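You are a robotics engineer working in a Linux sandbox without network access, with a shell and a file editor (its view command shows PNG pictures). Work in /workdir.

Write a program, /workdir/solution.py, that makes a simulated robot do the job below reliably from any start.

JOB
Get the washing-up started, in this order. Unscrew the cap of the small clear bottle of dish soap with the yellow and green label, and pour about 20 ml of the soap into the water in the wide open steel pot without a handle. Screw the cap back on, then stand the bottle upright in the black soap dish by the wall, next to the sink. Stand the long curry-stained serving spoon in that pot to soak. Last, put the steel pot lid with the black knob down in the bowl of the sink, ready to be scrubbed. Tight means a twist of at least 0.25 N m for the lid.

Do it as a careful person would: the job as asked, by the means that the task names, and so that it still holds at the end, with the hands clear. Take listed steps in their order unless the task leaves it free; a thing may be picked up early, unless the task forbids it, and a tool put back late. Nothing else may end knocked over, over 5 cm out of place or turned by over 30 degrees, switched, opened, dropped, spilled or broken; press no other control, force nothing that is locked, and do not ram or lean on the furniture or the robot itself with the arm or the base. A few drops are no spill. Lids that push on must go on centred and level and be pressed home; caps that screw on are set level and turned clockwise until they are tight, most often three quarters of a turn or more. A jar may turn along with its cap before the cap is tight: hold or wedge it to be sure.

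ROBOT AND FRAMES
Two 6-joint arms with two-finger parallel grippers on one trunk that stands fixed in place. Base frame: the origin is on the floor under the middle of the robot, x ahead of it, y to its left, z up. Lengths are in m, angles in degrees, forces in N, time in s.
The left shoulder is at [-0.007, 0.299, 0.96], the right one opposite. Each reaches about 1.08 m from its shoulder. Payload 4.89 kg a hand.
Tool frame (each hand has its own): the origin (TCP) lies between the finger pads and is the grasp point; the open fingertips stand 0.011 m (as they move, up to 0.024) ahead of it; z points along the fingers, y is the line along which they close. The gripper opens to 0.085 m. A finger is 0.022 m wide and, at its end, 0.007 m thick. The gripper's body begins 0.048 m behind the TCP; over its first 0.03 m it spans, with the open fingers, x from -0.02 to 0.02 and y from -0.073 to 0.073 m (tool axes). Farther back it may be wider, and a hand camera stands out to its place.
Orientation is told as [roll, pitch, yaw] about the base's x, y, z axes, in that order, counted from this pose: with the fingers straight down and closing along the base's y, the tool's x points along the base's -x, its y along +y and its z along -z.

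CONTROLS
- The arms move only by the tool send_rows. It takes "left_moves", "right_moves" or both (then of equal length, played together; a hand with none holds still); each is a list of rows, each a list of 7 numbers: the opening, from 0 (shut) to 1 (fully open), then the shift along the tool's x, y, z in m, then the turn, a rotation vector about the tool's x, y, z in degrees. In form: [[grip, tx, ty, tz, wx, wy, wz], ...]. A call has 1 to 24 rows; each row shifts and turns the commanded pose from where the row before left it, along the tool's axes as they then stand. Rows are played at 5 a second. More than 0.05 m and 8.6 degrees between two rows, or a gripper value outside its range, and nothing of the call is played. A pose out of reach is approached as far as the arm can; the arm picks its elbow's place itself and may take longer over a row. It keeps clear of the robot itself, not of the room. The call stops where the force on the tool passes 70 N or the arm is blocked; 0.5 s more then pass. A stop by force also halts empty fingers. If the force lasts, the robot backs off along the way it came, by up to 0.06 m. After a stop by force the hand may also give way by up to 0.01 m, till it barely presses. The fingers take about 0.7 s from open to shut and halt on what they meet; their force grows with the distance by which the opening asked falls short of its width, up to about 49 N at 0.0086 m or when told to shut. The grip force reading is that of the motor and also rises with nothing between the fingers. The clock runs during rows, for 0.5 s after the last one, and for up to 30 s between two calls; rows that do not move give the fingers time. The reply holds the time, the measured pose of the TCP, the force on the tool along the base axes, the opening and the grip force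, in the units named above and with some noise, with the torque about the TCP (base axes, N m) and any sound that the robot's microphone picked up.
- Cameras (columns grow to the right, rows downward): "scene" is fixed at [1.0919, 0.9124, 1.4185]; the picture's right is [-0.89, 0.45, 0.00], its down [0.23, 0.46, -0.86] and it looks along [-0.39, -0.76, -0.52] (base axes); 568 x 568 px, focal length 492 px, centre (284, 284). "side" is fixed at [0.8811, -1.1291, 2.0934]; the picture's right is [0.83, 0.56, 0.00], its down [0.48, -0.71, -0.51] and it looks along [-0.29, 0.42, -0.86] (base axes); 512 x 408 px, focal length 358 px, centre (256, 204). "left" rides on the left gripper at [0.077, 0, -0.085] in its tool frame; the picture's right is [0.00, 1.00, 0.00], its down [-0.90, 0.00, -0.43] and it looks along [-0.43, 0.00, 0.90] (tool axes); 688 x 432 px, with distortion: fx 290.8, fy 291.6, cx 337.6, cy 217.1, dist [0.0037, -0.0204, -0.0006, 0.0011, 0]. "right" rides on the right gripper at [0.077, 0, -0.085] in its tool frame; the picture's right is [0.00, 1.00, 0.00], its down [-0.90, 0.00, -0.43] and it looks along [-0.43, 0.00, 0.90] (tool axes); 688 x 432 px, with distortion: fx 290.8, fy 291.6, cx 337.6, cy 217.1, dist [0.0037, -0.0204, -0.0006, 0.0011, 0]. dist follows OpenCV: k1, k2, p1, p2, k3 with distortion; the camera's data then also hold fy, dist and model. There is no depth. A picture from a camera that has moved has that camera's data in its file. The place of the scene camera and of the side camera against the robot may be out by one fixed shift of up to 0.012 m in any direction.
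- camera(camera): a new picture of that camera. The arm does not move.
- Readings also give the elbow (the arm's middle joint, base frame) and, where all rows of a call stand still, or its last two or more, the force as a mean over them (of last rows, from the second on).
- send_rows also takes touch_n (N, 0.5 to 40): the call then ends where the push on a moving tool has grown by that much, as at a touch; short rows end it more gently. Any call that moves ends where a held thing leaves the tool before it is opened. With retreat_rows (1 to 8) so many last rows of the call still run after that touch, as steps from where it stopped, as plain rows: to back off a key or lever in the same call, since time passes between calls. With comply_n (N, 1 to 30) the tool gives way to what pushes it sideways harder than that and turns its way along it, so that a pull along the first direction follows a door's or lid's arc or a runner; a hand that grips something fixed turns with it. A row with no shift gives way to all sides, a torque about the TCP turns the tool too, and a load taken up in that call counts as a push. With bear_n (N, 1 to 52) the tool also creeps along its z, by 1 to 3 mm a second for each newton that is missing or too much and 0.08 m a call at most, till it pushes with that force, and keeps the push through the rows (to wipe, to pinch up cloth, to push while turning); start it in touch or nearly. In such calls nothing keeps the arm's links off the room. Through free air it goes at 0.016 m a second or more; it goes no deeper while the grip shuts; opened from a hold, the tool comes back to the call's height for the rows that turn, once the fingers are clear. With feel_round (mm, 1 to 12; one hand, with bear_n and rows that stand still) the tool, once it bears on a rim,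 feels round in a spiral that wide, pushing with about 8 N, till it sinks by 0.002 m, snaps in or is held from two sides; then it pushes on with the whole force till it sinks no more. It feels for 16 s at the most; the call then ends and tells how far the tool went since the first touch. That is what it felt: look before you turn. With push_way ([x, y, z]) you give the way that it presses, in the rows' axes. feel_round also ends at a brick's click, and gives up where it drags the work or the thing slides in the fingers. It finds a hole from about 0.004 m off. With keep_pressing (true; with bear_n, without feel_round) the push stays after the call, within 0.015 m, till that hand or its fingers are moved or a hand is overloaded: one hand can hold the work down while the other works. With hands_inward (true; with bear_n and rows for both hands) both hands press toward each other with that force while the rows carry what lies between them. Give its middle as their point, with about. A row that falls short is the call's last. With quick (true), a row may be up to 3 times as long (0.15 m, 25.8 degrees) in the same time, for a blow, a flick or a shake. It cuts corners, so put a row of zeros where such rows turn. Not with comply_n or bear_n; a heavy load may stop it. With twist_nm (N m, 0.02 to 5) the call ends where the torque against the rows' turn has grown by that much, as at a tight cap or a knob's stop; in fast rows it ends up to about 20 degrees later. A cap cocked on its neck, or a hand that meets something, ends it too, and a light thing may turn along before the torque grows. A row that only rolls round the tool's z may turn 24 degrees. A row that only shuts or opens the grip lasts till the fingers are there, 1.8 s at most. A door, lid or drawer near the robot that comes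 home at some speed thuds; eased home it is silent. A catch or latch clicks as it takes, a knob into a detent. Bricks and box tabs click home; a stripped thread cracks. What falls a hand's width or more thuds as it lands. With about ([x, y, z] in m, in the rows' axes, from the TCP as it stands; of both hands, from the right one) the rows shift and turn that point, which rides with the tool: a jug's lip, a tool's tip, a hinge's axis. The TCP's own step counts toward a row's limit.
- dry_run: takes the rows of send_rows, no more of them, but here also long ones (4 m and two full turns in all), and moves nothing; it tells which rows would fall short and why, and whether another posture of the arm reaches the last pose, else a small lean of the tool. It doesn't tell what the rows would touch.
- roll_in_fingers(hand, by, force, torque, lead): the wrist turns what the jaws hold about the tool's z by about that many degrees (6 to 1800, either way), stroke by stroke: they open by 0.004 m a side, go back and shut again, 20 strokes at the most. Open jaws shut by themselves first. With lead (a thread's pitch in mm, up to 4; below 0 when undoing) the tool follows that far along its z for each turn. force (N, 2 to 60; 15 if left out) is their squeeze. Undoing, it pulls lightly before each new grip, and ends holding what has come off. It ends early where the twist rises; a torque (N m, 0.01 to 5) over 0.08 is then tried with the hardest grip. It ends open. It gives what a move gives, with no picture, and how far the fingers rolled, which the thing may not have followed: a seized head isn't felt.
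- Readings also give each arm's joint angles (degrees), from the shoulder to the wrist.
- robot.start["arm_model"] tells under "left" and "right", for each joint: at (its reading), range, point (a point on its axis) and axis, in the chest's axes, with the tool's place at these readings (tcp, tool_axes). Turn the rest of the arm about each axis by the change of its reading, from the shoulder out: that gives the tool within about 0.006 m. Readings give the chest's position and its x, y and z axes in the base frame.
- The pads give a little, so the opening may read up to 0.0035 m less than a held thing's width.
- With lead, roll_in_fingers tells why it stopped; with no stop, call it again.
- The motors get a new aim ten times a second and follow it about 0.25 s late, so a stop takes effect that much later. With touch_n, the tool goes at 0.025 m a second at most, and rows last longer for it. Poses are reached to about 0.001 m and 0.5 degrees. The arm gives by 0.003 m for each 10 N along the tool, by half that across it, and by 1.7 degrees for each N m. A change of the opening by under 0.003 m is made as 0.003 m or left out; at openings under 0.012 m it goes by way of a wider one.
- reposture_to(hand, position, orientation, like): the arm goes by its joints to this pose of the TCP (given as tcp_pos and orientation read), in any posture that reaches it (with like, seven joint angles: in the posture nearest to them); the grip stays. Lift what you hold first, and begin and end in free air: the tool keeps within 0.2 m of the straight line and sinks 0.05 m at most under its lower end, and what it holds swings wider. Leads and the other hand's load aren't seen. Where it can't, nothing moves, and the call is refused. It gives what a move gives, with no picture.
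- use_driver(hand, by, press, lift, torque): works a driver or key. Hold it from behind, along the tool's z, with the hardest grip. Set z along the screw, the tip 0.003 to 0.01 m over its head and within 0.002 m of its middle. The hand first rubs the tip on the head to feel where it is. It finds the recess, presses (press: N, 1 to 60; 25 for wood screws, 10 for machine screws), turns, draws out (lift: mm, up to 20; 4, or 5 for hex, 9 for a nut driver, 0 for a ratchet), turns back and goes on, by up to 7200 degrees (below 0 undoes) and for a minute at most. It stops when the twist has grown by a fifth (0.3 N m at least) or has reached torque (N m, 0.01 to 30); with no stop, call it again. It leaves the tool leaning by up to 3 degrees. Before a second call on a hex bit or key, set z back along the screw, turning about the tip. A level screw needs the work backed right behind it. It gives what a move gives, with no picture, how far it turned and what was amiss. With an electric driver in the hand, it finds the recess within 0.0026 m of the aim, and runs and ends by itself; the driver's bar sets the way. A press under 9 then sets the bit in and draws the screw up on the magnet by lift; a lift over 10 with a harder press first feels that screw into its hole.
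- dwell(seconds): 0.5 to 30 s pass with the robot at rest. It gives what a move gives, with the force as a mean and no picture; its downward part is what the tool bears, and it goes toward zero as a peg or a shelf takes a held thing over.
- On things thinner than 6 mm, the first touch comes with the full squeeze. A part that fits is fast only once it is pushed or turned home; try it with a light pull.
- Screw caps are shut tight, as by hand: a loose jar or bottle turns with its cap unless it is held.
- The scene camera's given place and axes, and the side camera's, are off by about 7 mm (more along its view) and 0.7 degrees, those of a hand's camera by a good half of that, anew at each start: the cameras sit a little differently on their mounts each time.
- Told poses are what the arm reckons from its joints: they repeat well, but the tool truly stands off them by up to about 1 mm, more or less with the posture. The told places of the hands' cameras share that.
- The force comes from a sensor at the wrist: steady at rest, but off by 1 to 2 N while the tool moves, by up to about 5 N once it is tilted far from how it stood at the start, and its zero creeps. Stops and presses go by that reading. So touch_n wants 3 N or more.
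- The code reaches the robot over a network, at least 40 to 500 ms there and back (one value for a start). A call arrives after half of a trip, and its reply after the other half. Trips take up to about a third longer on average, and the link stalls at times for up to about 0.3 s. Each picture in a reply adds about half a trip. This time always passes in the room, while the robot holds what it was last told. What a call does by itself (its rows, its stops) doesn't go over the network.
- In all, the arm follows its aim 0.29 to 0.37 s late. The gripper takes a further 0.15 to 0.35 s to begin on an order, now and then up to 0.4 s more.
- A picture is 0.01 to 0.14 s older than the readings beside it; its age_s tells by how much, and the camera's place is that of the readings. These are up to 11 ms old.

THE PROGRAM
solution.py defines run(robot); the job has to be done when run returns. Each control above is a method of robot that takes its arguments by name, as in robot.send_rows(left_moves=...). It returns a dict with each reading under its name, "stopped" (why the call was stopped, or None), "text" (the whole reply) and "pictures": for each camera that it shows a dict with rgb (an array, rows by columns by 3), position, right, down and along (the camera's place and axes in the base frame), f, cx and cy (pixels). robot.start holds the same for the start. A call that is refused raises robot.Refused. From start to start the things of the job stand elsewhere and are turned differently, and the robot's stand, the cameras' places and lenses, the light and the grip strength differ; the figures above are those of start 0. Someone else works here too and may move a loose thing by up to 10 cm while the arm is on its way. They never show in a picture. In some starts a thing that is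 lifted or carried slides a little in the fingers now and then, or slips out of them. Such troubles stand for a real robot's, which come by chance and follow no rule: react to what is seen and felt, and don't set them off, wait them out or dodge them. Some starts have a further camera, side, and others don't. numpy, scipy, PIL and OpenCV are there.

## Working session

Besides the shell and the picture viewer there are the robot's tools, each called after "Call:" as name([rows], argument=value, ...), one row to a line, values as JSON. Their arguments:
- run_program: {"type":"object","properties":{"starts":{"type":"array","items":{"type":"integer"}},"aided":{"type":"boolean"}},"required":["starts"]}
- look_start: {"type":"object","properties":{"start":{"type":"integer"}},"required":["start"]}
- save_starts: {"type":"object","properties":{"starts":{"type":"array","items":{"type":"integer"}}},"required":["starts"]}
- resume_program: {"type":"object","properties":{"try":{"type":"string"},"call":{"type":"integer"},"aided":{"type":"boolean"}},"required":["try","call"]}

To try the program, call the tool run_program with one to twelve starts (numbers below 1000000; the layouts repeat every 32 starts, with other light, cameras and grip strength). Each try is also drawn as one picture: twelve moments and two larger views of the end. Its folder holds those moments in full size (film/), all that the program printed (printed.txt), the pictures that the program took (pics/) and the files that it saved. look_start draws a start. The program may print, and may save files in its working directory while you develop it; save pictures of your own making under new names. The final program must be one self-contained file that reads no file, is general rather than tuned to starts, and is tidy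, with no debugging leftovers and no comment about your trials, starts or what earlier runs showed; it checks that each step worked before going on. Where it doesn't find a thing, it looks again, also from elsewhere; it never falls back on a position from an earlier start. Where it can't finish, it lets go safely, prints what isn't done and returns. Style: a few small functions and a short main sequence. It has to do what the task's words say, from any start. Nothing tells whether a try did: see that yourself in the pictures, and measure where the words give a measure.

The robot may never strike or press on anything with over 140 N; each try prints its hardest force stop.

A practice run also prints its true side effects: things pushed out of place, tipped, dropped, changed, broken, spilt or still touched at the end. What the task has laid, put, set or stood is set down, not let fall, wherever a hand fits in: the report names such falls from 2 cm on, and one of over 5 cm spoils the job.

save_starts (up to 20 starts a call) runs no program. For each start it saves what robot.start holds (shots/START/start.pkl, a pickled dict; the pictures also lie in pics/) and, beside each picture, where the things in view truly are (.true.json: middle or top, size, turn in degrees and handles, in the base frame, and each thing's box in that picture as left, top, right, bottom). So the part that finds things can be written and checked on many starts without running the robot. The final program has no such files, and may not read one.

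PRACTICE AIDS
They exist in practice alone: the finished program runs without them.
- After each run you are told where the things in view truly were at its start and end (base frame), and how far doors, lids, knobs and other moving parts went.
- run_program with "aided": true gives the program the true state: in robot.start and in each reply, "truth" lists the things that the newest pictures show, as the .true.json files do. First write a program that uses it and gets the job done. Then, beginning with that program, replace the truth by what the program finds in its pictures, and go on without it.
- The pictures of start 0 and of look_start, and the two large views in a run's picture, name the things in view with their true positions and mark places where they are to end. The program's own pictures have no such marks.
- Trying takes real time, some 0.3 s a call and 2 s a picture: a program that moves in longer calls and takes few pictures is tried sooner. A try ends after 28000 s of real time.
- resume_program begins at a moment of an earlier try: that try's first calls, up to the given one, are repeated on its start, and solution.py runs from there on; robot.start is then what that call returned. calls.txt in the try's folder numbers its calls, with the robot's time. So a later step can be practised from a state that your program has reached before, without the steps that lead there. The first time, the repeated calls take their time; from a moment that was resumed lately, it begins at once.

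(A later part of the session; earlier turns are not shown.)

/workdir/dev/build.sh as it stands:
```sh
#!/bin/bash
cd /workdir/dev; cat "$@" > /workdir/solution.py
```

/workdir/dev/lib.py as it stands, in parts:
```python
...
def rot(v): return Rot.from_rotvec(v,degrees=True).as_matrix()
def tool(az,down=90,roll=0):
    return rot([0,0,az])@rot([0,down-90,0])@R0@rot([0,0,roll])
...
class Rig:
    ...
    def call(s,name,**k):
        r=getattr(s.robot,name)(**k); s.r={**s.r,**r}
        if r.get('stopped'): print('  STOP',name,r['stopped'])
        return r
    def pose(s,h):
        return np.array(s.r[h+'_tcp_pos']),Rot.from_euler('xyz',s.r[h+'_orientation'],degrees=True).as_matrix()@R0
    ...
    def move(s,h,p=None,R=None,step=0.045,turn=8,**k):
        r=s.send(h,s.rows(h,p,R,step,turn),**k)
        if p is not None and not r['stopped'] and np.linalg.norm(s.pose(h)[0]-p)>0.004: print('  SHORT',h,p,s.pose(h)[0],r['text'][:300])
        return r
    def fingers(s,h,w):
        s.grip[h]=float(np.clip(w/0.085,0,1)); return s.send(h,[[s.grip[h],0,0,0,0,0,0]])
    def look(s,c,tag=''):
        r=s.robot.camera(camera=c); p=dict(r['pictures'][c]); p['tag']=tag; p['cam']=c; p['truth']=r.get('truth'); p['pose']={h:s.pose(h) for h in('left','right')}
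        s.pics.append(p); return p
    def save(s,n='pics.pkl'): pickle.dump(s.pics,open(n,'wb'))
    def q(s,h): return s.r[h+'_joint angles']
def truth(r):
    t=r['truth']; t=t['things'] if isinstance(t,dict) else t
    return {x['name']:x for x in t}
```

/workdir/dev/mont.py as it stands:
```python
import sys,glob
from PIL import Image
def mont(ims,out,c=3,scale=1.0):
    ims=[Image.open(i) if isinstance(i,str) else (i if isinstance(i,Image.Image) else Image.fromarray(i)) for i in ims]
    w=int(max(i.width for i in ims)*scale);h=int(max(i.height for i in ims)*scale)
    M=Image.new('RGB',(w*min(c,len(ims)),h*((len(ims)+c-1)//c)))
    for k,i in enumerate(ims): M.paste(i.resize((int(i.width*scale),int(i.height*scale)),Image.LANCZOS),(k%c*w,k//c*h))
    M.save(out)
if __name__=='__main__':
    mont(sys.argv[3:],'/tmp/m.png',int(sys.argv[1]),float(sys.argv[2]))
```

View /tmp/m.png

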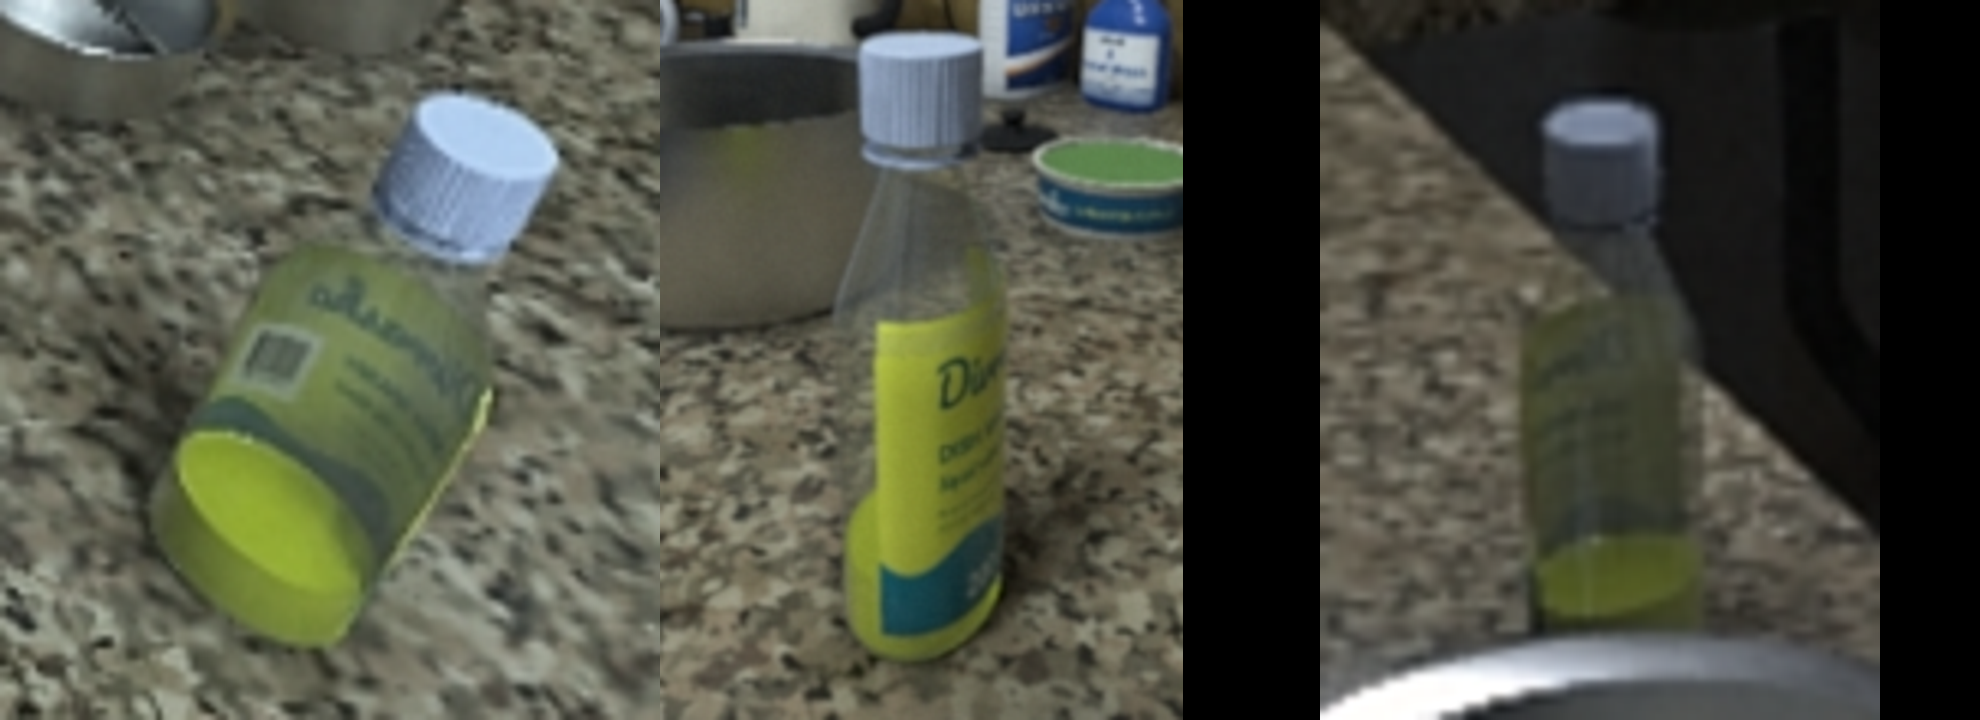

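```bash
cd /workdir/dev; cat > cam.py <<'EOF'
import numpy as np, cv2, json, pickle
from PIL import Image
np.set_printoptions(precision=4,suppress=True,linewidth=170)
def load(p):
    c=json.load(open(p.replace('.png','.json'))); c={k:(np.array(v) if isinstance(v,list) else v) for k,v in c.items()}; c['rgb']=np.array(Image.open(p).convert('RGB')); return c
def K(c): return np.array([[c['f'],0,c['cx']],[0,c.get('fy',c['f']),c['cy']],[0,0,1.]])
def ray(c,u,v):
    x,y=cv2.undistortPoints(np.array([[[u,v]]],float),K(c),np.array(c.get('dist',np.zeros(5)),float))[0,0]
    d=x*c['right']+y*c['down']+c['along']; return d/np.linalg.norm(d)
def hit(c,u,v,ax,val):
    d=ray(c,u,v); return c['position']+d*(val-c['position'][ax])/d[ax]
def proj(c,P):
    P=np.asarray(P,float); q=(P-c['position'])@np.array([c['right'],c['down'],c['along']]).T
    x,y=q[...,0]/q[...,2],q[...,1]/q[...,2]; k1,k2,p1,p2,k3=c.get('dist',np.zeros(5)); r=x*x+y*y; s=1+k1*r+k2*r*r+k3*r**3
    return np.stack([c['f']*(x*s+2*p1*x*y+p2*(r+2*x*x))+c['cx'],c.get('fy',c['f'])*(y*s+p1*(r+2*y*y)+2*p2*x*y)+c['cy']],-1)
def tri(*obs):
    A=np.zeros((3,3));b=np.zeros(3)
    for c,u,v in obs:
        d=ray(c,u,v);Pm=np.eye(3)-np.outer(d,d);A+=Pm;b+=Pm@c['position']
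    return np.linalg.solve(A,b)
EOF
python3 -c "
from cam import *
d='/workdir/runs/003_start0/pics/'
a=load(d+'002_left.png');b=load(d+'007_left.png');r=load(d+'011_right.png');s=load(d+'016_right.png');t=load(d+'018_right.png');u=load(d+'013_right.png')
print('front edge',hit(a,200,42,2,.85),hit(a,450,42,2,.85))
w=hit(a,290,260,2,.85);print('wall',w)
sh=hit(b,300,197,0,w[0]);print('shelf at wall',sh,'front',hit(b,421,249,2,sh[2]),hit(r,208,254,2,sh[2]))
print('side wall',hit(s,300,198,2,.85),'corner',hit(s,172,196,2,.85))
print('spout',tri((s,284,372),(t,198,125)),tri((s,284,422),(t,215,160)),'handles',tri((s,253,268),(t,140,0)))
print('sink rim',hit(s,190,165,2,.85),hit(s,433,165,2,.85),hit(u,165,140,2,.85))
print('dish',tri((s,434,200),(u,171,180)),tri((s,610,172),(u,332,198)))
print('rack',hit(u,372,231,2,.85),hit(u,555,99,2,.85),hit(u,592,136,2,.87))
"
python3 -c "
from cam import *
from mont import mont
def ortho(c,x0,x1,y0,y1,z,res):
    X,Y=np.meshgrid(np.arange(x1,x0,-res),np.arange(y1,y0,-res),indexing='ij')
    uv=proj(c,np.stack([X,Y,X*0+z],-1)).astype('f4'); return cv2.remap(c['rgb'],uv[...,0],uv[...,1],cv2.INTER_CUBIC)
o=[ortho(load(f'/workdir/shots/{s}/pics/000_side.png'),-0.2+dx,1.3+dx,-1.4+dy,-0.5+dy,0.85,0.0015) for s,dx,dy in ((0,0,0),(3,.05,-.1),(6,0,-.05))]
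for i in o:
    i[::67]=255;i[:,::67]=255
mont(o,'/tmp/m.png')
"
```

```text
front edge [0.5887 0.103  0.85  ] [0.59   0.4558 0.85  ]
wall [1.2793 0.1352 0.85  ]
shelf at wall [1.2793 0.3289 1.5149] front [0.9657 0.6326 1.5149] [ 0.9471 -0.583   1.5149]
side wall [ 0.1113 -1.3148  0.85  ] corner [-0.1879 -1.308   0.85  ]
spout [ 0.1412 -1.1037  1.218 ] [ 0.1401 -1.1353  1.2664] handles [ 0.0797 -1.1454  1.0877]
sink rim [-0.0961 -1.1957  0.85  ] [ 0.3898 -1.1936  0.85  ] [ 0.3718 -1.1895  0.85  ]
dish [ 0.3967 -1.2387  0.9004] [ 0.6894 -1.1475  0.8976]
rack [ 0.9059 -1.2998  0.85  ] [ 0.8851 -0.794   0.85  ] [ 0.9945 -0.7965  0.87  ]
```

View /tmp/m.png

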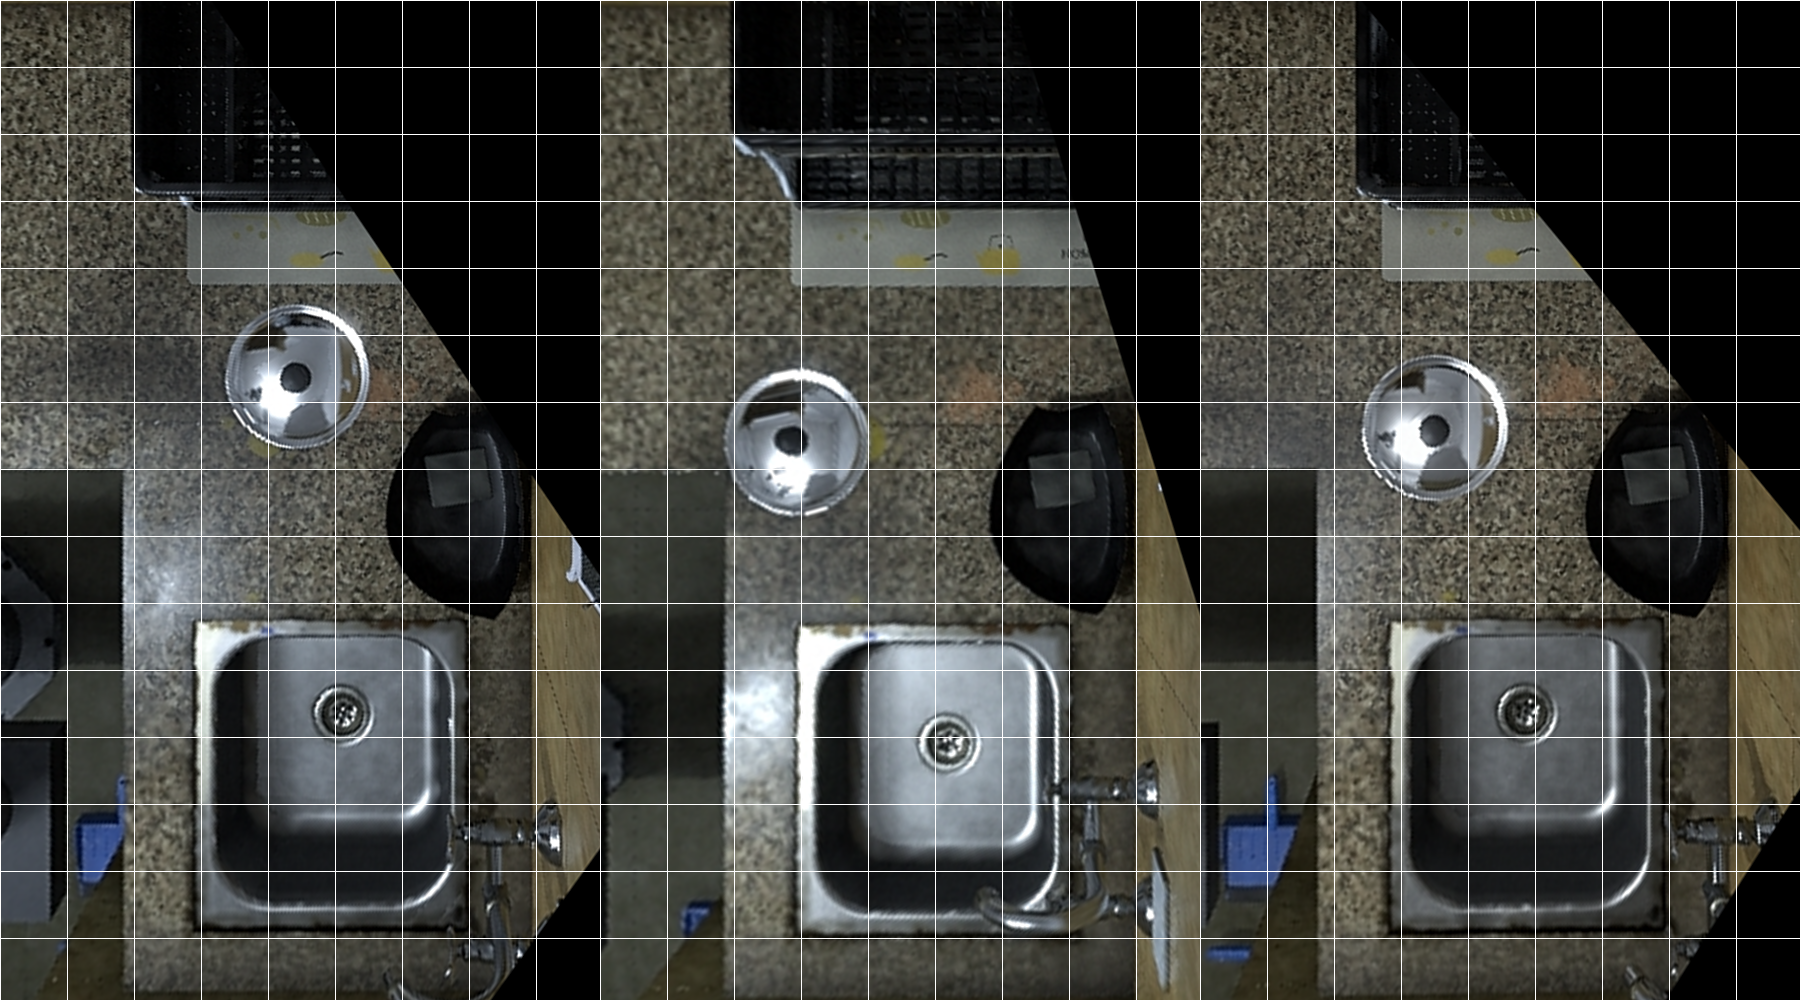

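```bash
cd /workdir/dev; cat > e2.py <<'EOF'
W=np.array([0.71,-0.28,0.85]); AZ=-39
def show(g,h): print(' ',h,g.pose(h)[0],g.r[h+'_orientation'],'F',g.r[h+'_wrist_force'],'T',g.r[h+'_torque'],'w',g.r[h+'_width'],g.r[h+'_gripper_force'],g.q(h))
def run(robot):
    g=Rig(robot)
    T=truth(robot.start); b=np.array(T['dish soap bottle']['centre']); yaw=T['dish soap bottle']['yaw']
    g.move('left',[0.45,0.2,1.2],tool(-20,60))
    c=np.r_[b[:2],1.004]
    g.move('right',c+[0,0,0.08],tool(30)); g.look('right','above')
    g.move('right',c,tool(30)); g.look('right','at cap'); show(g,'right')
    g.fingers('right',0.02); show(g,'right')
    g.move('right',c+[0,0,0.03]); show(g,'right')
    w=np.r_[W[:2],1.004]
    g.move('right',w+[0,0,0.01],tool(30+51-yaw)); show(g,'right')
    A=tool(AZ,30); p=W+[0,0,0.085]
    g.move('left',p-0.1*A[:,2],A); g.look('left','back 0.1'); show(g,'left')
    g.move('left',p-0.045*A[:,2],A);show(g,'left')
    g.move('right',w+[0,0,0.001])
    for y in (141,111,81,51,21,-9,-39):
        g.move('right',w+[0,0,0.001],tool(30+y-yaw)); p_=g.look('left',f'yaw {y}'); print(truth(p_)['dish soap bottle']); show(g,'right')
    g.move('right',w); 
    g.move('left',p,A); g.look('left','grip'); show(g,'left')
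    g.fingers('left',0.03); show(g,'left'); g.look('left','gripped'); g.look('scene')
    g.save()
EOF
./build.sh lib.py e2.py
```

```text
(no output)
```

Call:
run_program(starts=[0], aided=true)

```text
start 0: the program ran to its end; ended at 40 s after 32 calls; force stops 0; side effects: dish soap is still touched; dish soap/cap is still touched; picture: runs/004_start0/film.png
truly, at the start (base frame, m): dish soap bottle middle [0.697, -0.003, 0.93], turned 21.0 degrees; rice pot middle [0.8, 0.25, 0.902], turned -180.0 degrees; black soap dish top [0.555, -1.184, 0.854], turned 180.0 degrees; serving spoon middle [0.754, 0.498, 0.861], turned 56.0 degrees; pot lid middle [0.739, -0.95, 0.878], turned -83.0 degrees; sink top [0.14, -1.0, 0.68], turned -180.0 degrees; lid middle [0.697, -0.003, 1.002], turned 21.0 degrees
truly, at the end (base frame, m): dish soap bottle middle [0.71, -0.28, 0.93], turned -39.0 degrees; rice pot middle [0.8, 0.25, 0.902], turned -180.0 degrees; black soap dish top [0.555, -1.184, 0.854], turned 180.0 degrees; serving spoon middle [0.754, 0.498, 0.861], turned 56.0 degrees; pot lid middle [0.739, -0.95, 0.878], turned -83.0 degrees; sink top [0.14, -1.0, 0.68], turned -180.0 degrees; lid middle [0.71, -0.281, 1.003], turned -39.0 degrees; dal bowl middle [0.965, -0.165, 0.872], turned -180.0 degrees; curd bowl middle [0.925, -0.045, 0.872], turned -180.0 degrees; tea tumbler middle [1.025, 0.025, 0.901], turned -180.0 degrees
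truly, parts that move: top drawer slides from 0 (shut) to 475 (open) mm: 0 at the start, 0 to 0 on the way, 0 at the end
548  0.9574] [-0.2, -60.1, -38.8] F [-0.2, -0.3, 3.6] T [0.3, 0.23, -0.09] w 0.0851 0.0 [39.0, 51.4, 0.0, 75.2, 186.7, 90.0, 0.1]
{'name': 'dish soap bottle', 'centre': [0.711, -0.282, 0.931], 'size': [0.058, 0.043, 0.16], 'yaw': 141.0, 'tilt': 1, 'foot_top_z': [0.851, 1.012]}
  right [ 0.7105 -0.2808  1.0052] [0.1, 0.0, 149.8] F [0.1, -0.1, -0.5] T [0.01, 0.01, 0.0] w 0.0289 42.9 [0.5, 24.1, 0.0, 80.8, 104.8, 90.1, -149.3]
{'name': 'dish soap bottle', 'centre': [0.71, -0.282, 0.931], 'size': [0.058, 0.043, 0.16], 'yaw': 111.0, 'tilt': 1, 'foot_top_z': [0.851, 1.011]}
  right [ 0.7098 -0.2803  1.0055] [0.1, -0.1, 120.3] F [0.3, -0.1, -0.5] T [0.03, 0.03, -0.01] w 0.0289 42.6 [0.5, 24.0, 0.0, 80.9, 104.7, 90.0, -119.8]
{'name': 'dish soap bottle', 'centre': [0.71, -0.281, 0.931], 'size': [0.058, 0.043, 0.16], 'yaw': 81.0, 'tilt': 1, 'foot_top_z': [0.851, 1.011]}
  right [ 0.7105 -0.2796  1.0054] [-0.1, 0.1, 90.1] F [0.1, -0.2, -0.5] T [0.02, 0.01, 0.01] w 0.0289 43.0 [0.6, 24.0, 0.0, 80.9, 105.0, 90.1, -89.5]
{'name': 'dish soap bottle', 'centre': [0.709, -0.281, 0.93], 'size': [0.058, 0.043, 0.16], 'yaw': 51.0, 'tilt': 1, 'foot_top_z': [0.85, 1.011]}
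  right [ 0.7094 -0.2801  1.0047] [-0.1, 0.0, 59.9] F [0.1, -0.1, -0.7] T [0.04, 0.0, 0.0] w 0.0289 43.2 [0.6, 23.9, 0.0, 81.2, 105.2, 90.1, -59.3]
{'name': 'dish soap bottle', 'centre': [0.71, -0.281, 0.93], 'size': [0.058, 0.043, 0.16], 'yaw': 21.0, 'tilt': 1, 'foot_top_z': [0.85, 1.011]}
  right [ 0.71   -0.2803  1.0048] [-0.1, 0.0, 30.0] F [0.3, 0.0, -0.8] T [0.01, 0.02, 0.0] w 0.0289 42.6 [0.5, 24.0, 0.0, 81.0, 105.0, 90.1, -29.5]
{'name': 'dish soap bottle', 'centre': [0.71, -0.28, 0.931], 'size': [0.058, 0.043, 0.16], 'yaw': -9.0, 'tilt': 1, 'foot_top_z': [0.851, 1.011]}
  right [ 0.7101 -0.2796  1.0052] [0.1, -0.1, 0.1] F [0.0, -0.4, -0.8] T [0.06, -0.01, -0.01] w 0.0289 42.7 [0.5, 23.9, 0.0, 81.1, 105.1, 89.9, 0.5]
{'name': 'dish soap bottle', 'centre': [0.71, -0.28, 0.931], 'size': [0.058, 0.043, 0.16], 'yaw': -39.0, 'tilt': 1, 'foot_top_z': [0.851, 1.011]}
  right [ 0.7102 -0.2797  1.0054] [0.1, -0.1, -30.2] F [0.3, -0.3, -0.8] T [0.04, 0.04, -0.01] w 0.0289 42.7 [0.5, 23.9, 0.0, 81.0, 105.1, 90.0, 30.8]
  left [ 0.7106 -0.2798  0.9349] [-0.2, -60.1, -38.8] F [0.4, -0.6, 4.9] T [0.42, 0.4, -0.1] w 0.0851 0.1 [39.0, 57.8, 0.0, 65.8, 183.7, 90.1, 0.1]
  left [ 0.7097 -0.2799  0.9351] [0.4, -60.2, -39.3] F [-1.1, -0.4, 4.1] T [0.34, 0.24, -0.16] w 0.0405 44.0 [39.1, 57.8, 0.0, 65.9, 183.9, 90.2, -0.1]
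```

```bash
cd /workdir/dev; head -7 ../runs/004_start0/printed.txt; python3 -c "
from cam import *
from mont import mont
P=pickle.load(open('../runs/004_start0/pics.pkl','rb'))
print([p['tag'] for p in P])
mont([p['rgb'][::-1,::-1][100:,200:500] for p in P[3:11]],'/tmp/m.png',4,1.6)
mont([P[i]['rgb'][::-1,::-1] for i in (0,1,2,11)]+[P[12]['rgb'][:432]],'/tmp/m2.png',3,1)
"
```

```text
  right [ 0.6975 -0.0034  1.0052] [-0.1, -0.3, 30.2] F [0.0, -0.1, 0.3] T [0.0, -0.01, 0.0] w 0.0851 0.1 [23.1, 37.6, 0.0, 59.7, 97.7, 90.0, -7.1]
  right [ 0.6974 -0.0035  1.0047] [0.1, -0.2, 30.2] F [0.0, 0.0, 0.6] T [0.0, 0.01, 0.01] w 0.0289 43.3 [23.0, 37.7, 0.0, 59.6, 97.5, 89.8, -7.2]
  right [ 0.6971 -0.0023  1.0339] [0.1, -0.2, 30.2] F [0.3, -0.1, -0.9] T [0.01, 0.06, -0.01] w 0.0289 43.1 [23.1, 37.3, 0.0, 56.0, 93.5, 89.9, -7.1]
  right [ 0.7098 -0.2809  1.0134] [0.1, -0.1, 60.1] F [0.1, 0.0, -0.7] T [0.0, 0.02, 0.0] w 0.0289 43.2 [0.4, 23.6, 0.0, 80.2, 103.8, 89.9, -59.7]
  left [ 0.6433 -0.2256  0.9861] [-0.4, -59.9, -38.6] F [-0.1, 0.3, 4.3] T [0.32, 0.3, -0.15] w 0.0851 0.0 [39.0, 43.8, 0.0, 84.9, 188.7, 90.0, 0.2]
  left [ 0.6802 -0.2548  0.9574] [-0.2, -60.1, -38.8] F [-0.2, -0.3, 3.6] T [0.3, 0.23, -0.09] w 0.0851 0.0 [39.0, 51.4, 0.0, 75.2, 186.7, 90.0, 0.1]
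{'name': 'dish soap bottle', 'centre': [0.711, -0.282, 0.931], 'size': [0.058, 0.043, 0.16], 'yaw': 141.0, 'tilt': 1, 'foot_top_z': [0.851, 1.012]}
['above', 'at cap', 'back 0.1', 'yaw 141', 'yaw 111', 'yaw 81', 'yaw 51', 'yaw 21', 'yaw -9', 'yaw -39', 'grip', 'gripped', '']
```

View /tmp/m.png

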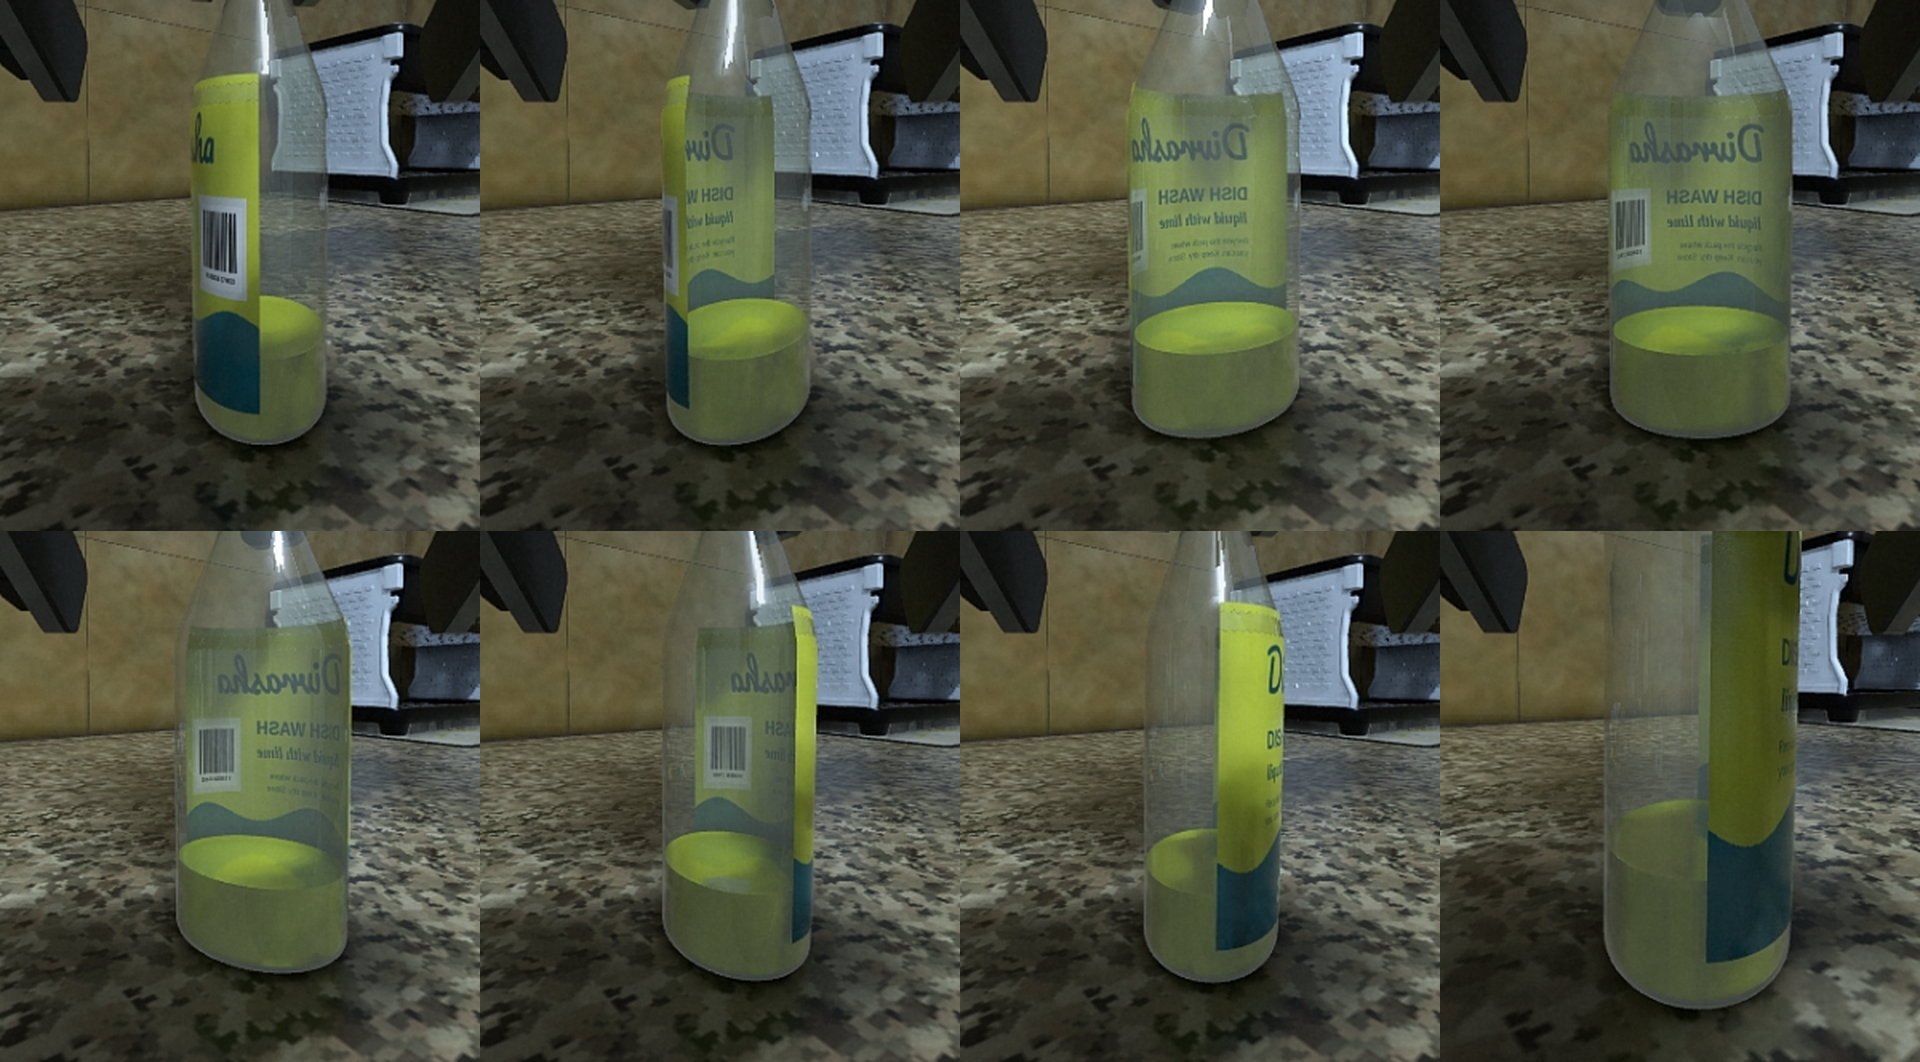

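View /tmp/m2.png

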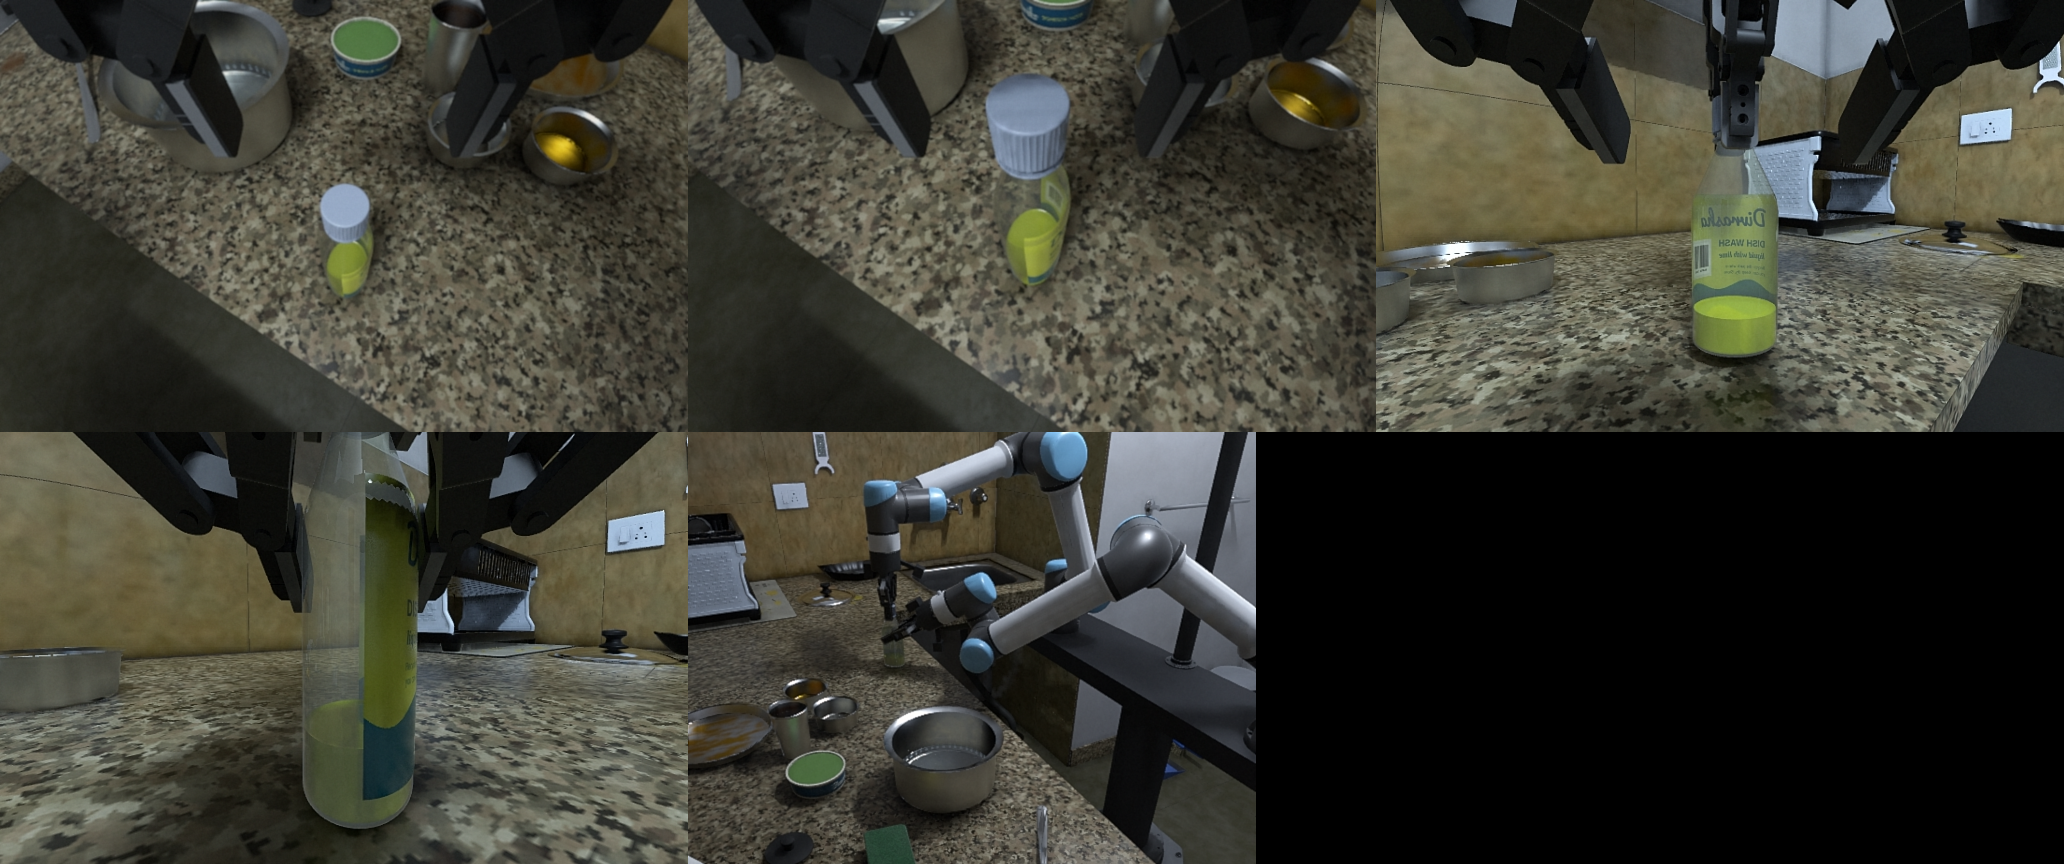

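```bash
cd /workdir/dev; tail -4 ../runs/004_start0/calls.txt; cat > e3.py <<'EOF'
W=np.array([0.71,-0.28,0.85]); AZ=-39
def show(g,h): print(' ',g.r['clock'],h,g.pose(h)[0],g.r[h+'_orientation'],'F',g.r[h+'_wrist_force'],'T',g.r[h+'_torque'],'w',g.r[h+'_width'],g.r[h+'_gripper_force'])
def extra(r): return [l for l in r['text'].split('\n') if not l.startswith(('left_','right_','chest','clock'))]
def pour_pose(pot,az,t):
    f=rot([0,0,az])[:,0]; l=rot([0,0,az])[:,1]
    return np.r_[pot[:2],0.955+0.11-0.03*min(t,90)/90]-0.075*l, rot(-t*f)@tool(az,30)
def run(robot):
    g=Rig(robot); g.grip['left']=0.03/0.085
    for s in (1,-1): print(robot.dry_run(right_moves=[[0.2,0,0,0,0,0,s*20]]*10)['text'])
    r=g.call('roll_in_fingers',hand='right',by=-900,force=30,lead=-3); print(extra(r)); show(g,'right'); print(g.q('right'),truth(r).get('lid'))
    g.grip['right']=0.2
    g.move('right',g.pose('right')[0]+[0,0,0.03],step=0.01,touch_n=6); show(g,'right')
    p=g.look('right','cap lifted'); print(truth(p).get('lid'),truth(p)['dish soap bottle']);g.look('left','open')
    g.move('right',g.pose('right')[0]+[-0.02,0,0.04]); g.look('right','mouth')
    g.move('right',[0.6,-0.5,1.2],tool(0,60))
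    pot=np.array([0.8,0.25])
    g.move('left',g.pose('left')[0]+[0,0,0.13],step=0.03)
    g.move('left',*pour_pose(pot,0,0),step=0.03); g.look('left','over pot'); show(g,'left')
    g.move('right',[0.62,0.0,1.25],tool(60,55))
    for t in (40,75,82,85,87,88,89,90,91):
        g.move('left',*pour_pose(pot,0,t),turn=4); 
        r=g.call('dwell',seconds=1); print(t,extra(r),r['left_mean force']); p=g.look('left',f'tilt {t}'); 
        if t>80: g.look('scene',f'tilt {t}')
        print(truth(p).get('dish soap bottle'))
    g.look('right','tilt'); print(g.q('left'))
    g.move('left',*pour_pose(pot,0,0),turn=4); g.call('dwell',seconds=1); g.look('left','after')
    g.save()
EOF
./build.sh lib.py e3.py
```

```text
29 37.2 s camera
30 39.2 s send_rows
31 39.5 s camera
32 40.0 s camera
```

Call:
resume_program(try="004_start0", call=30, aided=true)

```text
start 0: the program ran to its end; ended at 145 s after 51 calls; force stops 0; side effects: dish soap is still touched; dish soap/cap is still touched; picture: runs/005_start0/film.png
truly, at the start (base frame, m): dish soap bottle middle [0.697, -0.003, 0.93], turned 21.0 degrees; rice pot middle [0.8, 0.25, 0.902], turned -180.0 degrees; black soap dish top [0.555, -1.184, 0.854], turned 180.0 degrees; serving spoon middle [0.754, 0.498, 0.861], turned 56.0 degrees; pot lid middle [0.739, -0.95, 0.878], turned -83.0 degrees; sink top [0.14, -1.0, 0.68], turned -180.0 degrees; lid middle [0.697, -0.003, 1.002], turned 21.0 degrees
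truly, at the end (base frame, m): dish soap bottle middle [0.8, 0.176, 1.06], turned 0.0 degrees; rice pot middle [0.8, 0.25, 0.902], turned -180.0 degrees; black soap dish top [0.555, -1.184, 0.854], turned 180.0 degrees; serving spoon middle [0.754, 0.498, 0.861], turned 56.0 degrees; pot lid middle [0.739, -0.95, 0.878], turned -83.0 degrees; sink top [0.14, -1.0, 0.68], turned -180.0 degrees; lid middle [0.621, 0.001, 1.249], turned -131.0 degrees; dishwash paste tub middle [1.008, 0.145, 0.868], turned -180.0 degrees; tea tumbler middle [1.025, 0.025, 0.901], turned -180.0 degrees; curd bowl middle [0.925, -0.045, 0.872], turned -180.0 degrees; sponge middle [0.955, 0.39, 0.866]; sink plug middle [1.085, 0.295, 0.863], turned -180.0 degrees; dal bowl middle [0.965, -0.165, 0.872], turned -180.0 degrees; spray bottle trigger middle [1.188, 0.4, 1.075], turned to -0.0 degrees (shut 0.0, open 20.0)
truly, parts that move: top drawer slides from 0 (shut) to 475 (open) mm: 0 at the start, 0 to 0 on the way, 0 at the end; spray bottle trigger turns from 0 (shut) to 20 (open) degrees: -0 at the start, -0 to -0 on the way, -0 at the end
 come off its thread and is still held
['fingers rolled: -360.0', 'strokes: 6', 'stopped: it has come off its thread and is still held']
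  82.9 right [ 0.7104 -0.2794  1.0136] [-0.3, -0.3, 175.6] F [0.4, -0.3, -0.5] T [0.04, 0.04, 0.0] w 0.0289 48.2
[0.5, 23.8, 0.0, 79.8, 103.4, 89.7, -175.1] {'name': 'lid', 'centre': [0.711, -0.28, 1.011], 'size': [0.029, 0.029, 0.022], 'yaw': -14.0, 'tilt': 0, 'foot_top_z': [1.0, 1.022]}
  85.0 right [ 0.7104 -0.2795  1.0439] [-0.3, -0.3, 175.6] F [0.3, -0.3, -0.5] T [0.03, 0.04, -0.02] w 0.0289 49.3
{'name': 'lid', 'centre': [0.711, -0.28, 1.041], 'size': [0.029, 0.029, 0.022], 'yaw': -14.0, 'tilt': 0, 'foot_top_z': [1.03, 1.052]} {'name': 'dish soap bottle', 'centre': [0.71, -0.28, 0.931], 'size': [0.058, 0.043, 0.16], 'yaw': -39.0, 'tilt': 0, 'foot_top_z': [0.85, 1.011]}
  98.6 left [0.799  0.1755 1.0648] [-0.8, -59.9, 0.6] F [1.0, -1.9, 6.2] T [0.14, 0.81, 0.15] w 0.0405 44.1
40 [] [0.82, -0.95, 6.09]
{'name': 'dish soap bottle', 'centre': [0.8, 0.172, 1.048], 'size': [0.058, 0.043, 0.16], 'yaw': 0.0, 'tilt': 40, 'foot_top_z': [0.972, 1.123]}
75 [] [1.49, -1.75, 5.85]
{'name': 'dish soap bottle', 'centre': [0.8, 0.17, 1.039], 'size': [0.058, 0.043, 0.16], 'yaw': 0.0, 'tilt': 75, 'foot_top_z': [0.997, 1.081]}
82 [] [1.42, -1.55, 5.47]
{'name': 'dish soap bottle', 'centre': [0.8, 0.17, 1.037], 'size': [0.058, 0.043, 0.16], 'yaw': 0.0, 'tilt': 82, 'foot_top_z': [1.005, 1.07]}
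85 [] [1.71, -1.24, 5.71]
{'name': 'dish soap bottle', 'centre': [0.801, 0.17, 1.036], 'size': [0.058, 0.043, 0.16], 'yaw': -1.0, 'tilt': 85, 'foot_top_z': [1.007, 1.065]}
87 [] [2.11, -1.65, 5.44]
{'name': 'dish soap bottle', 'centre': [0.801, 0.17, 1.037], 'size': [0.058, 0.043, 0.16], 'yaw': -1.0, 'tilt': 87, 'foot_top_z': [1.011, 1.063]}
88 [] [1.95, -1.93, 5.47]
{'name': 'dish soap bottle', 'centre': [0.8, 0.17, 1.035], 'size': [0.058, 0.043, 0.16], 'yaw': 0.0, 'tilt': 88, 'foot_top_z': [1.011, 1.06]}
89 [] [1.7, -2.13, 5.59]
{'name': 'dish soap bottle', 'centre': [0.8, 0.17, 1.035], 'size': [0.058, 0.043, 0.16], 'yaw': 0.0, 'tilt': 89, 'foot_top_z': [1.012, 1.058]}
90 [] [1.55, -2.26, 5.7]
{'name': 'dish soap bottle', 'centre': [0.801, 0.17, 1.035], 'size': [0.058, 0.043, 0.16], 'yaw': 0.0, 'tilt': 90, 'foot_top_z': [1.014, 1.057]}
91 [] [1.36, -2.12, 5.78]
{'name': 'dish soap bottle', 'centre': [0.801, 0.17, 1.035], 'size': [0.058, 0.043, 0.16], 'yaw': 0.0, 'tilt': 91, 'foot_top_z': [1.013, 1.058]}
[-1.1, 46.0, 0.0, 99.3, 235.7, 59.0, 91.2]
```

```bash
cd /workdir/dev; head -12 ../runs/005_start0/printed.txt | cut -c1-400; head -3 ../runs/005_start0/calls.txt;  sed -n 29,36p ../runs/005_start0/calls.txt; python3 -c "
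from cam import *
from mont import mont
P=pickle.load(open('../runs/005_start0/pics.pkl','rb'))
print([(i,p['cam'],p['tag']) for i,p in enumerate(P)])
L=[p for p in P if p['cam']=='left']
mont([p['rgb'][::-1,::-1][:,220:480] for p in L],'/tmp/m.png',6,1.2)
S=[p for p in P if p['cam']=='scene']
mont([P[0]['rgb'][::-1,::-1],P[2]['rgb'][::-1,::-1],P[-2]['rgb'][::-1,::-1]]+[cv2.resize(p['rgb'][150:366,130:474],None,fx=2,fy=2) for p in S[-5::2]],'/tmp/m2.png',3,1)
"
```

```text
right hand would fall short: row 8, 9, 10 (row 8: joint 6 at its end (1 is at the shoulder); short by 0.003 m and 15.0 degrees; another posture of the arm reaches the last pose)
every row is in reach
  STOP roll_in_fingers it has come off its thread and is still held
['fingers rolled: -360.0', 'strokes: 6', 'stopped: it has come off its thread and is still held']
  82.9 right [ 0.7104 -0.2794  1.0136] [-0.3, -0.3, 175.6] F [0.4, -0.3, -0.5] T [0.04, 0.04, 0.0] w 0.0289 48.2
[0.5, 23.8, 0.0, 79.8, 103.4, 89.7, -175.1] {'name': 'lid', 'centre': [0.711, -0.28, 1.011], 'size': [0.029, 0.029, 0.022], 'yaw': -14.0, 'tilt': 0, 'foot_top_z': [1.0, 1.022]}
  85.0 right [ 0.7104 -0.2795  1.0439] [-0.3, -0.3, 175.6] F [0.3, -0.3, -0.5] T [0.03, 0.04, -0.02] w 0.0289 49.3
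{'name': 'lid', 'centre': [0.711, -0.28, 1.041], 'size': [0.029, 0.029, 0.022], 'yaw': -14.0, 'tilt': 0, 'foot_top_z': [1.03, 1.052]} {'name': 'dish soap bottle', 'centre': [0.71, -0.28, 0.931], 'size': [0.058, 0.043, 0.16], 'yaw': -39.0, 'tilt': 0, 'foot_top_z': [0.85, 1.011]}
  98.6 left [0.799  0.1755 1.0648] [-0.8, -59.9, 0.6] F [1.0, -1.9, 6.2] T [0.14, 0.81, 0.15] w 0.0405 44.1
40 [] [0.82, -0.95, 6.09]
{'name': 'dish soap bottle', 'centre': [0.8, 0.172, 1.048], 'size': [0.058, 0.043, 0.16], 'yaw': 0.0, 'tilt': 40, 'foot_top_z': [0.972, 1.123]}
75 [] [1.49, -1.75, 5.85]
1 2.0 s send_rows
2 5.3 s send_rows
3 5.5 s camera
29 37.2 s camera
30 39.2 s send_rows
31 39.4 s dry_run
32 39.7 s dry_run
33 82.9 s roll_in_fingers
34 85.0 s send_rows
35 85.2 s camera
36 85.6 s camera
[(0, 'right', 'cap lifted'), (1, 'left', 'open'), (2, 'right', 'mouth'), (3, 'left', 'over pot'), (4, 'left', 'tilt 40'), (5, 'left', 'tilt 75'), (6, 'left', 'tilt 82'), (7, 'scene', 'tilt 82'), (8, 'left', 'tilt 85'), (9, 'scene', 'tilt 85'), (10, 'left', 'tilt 87'), (11, 'scene', 'tilt 87'), (12, 'left', 'tilt 88'), (13, 'scene', 'tilt 88'), (14, 'left', 'tilt 89'), (15, 'scene', 'tilt 89'), (16, 'left', 'tilt 90'), (17, 'scene', 'tilt 90'), (18, 'left', 'tilt 91'), (19, 'scene', 'tilt 91'), (20, 'right', 'tilt'), (21, 'left', 'after')]
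```

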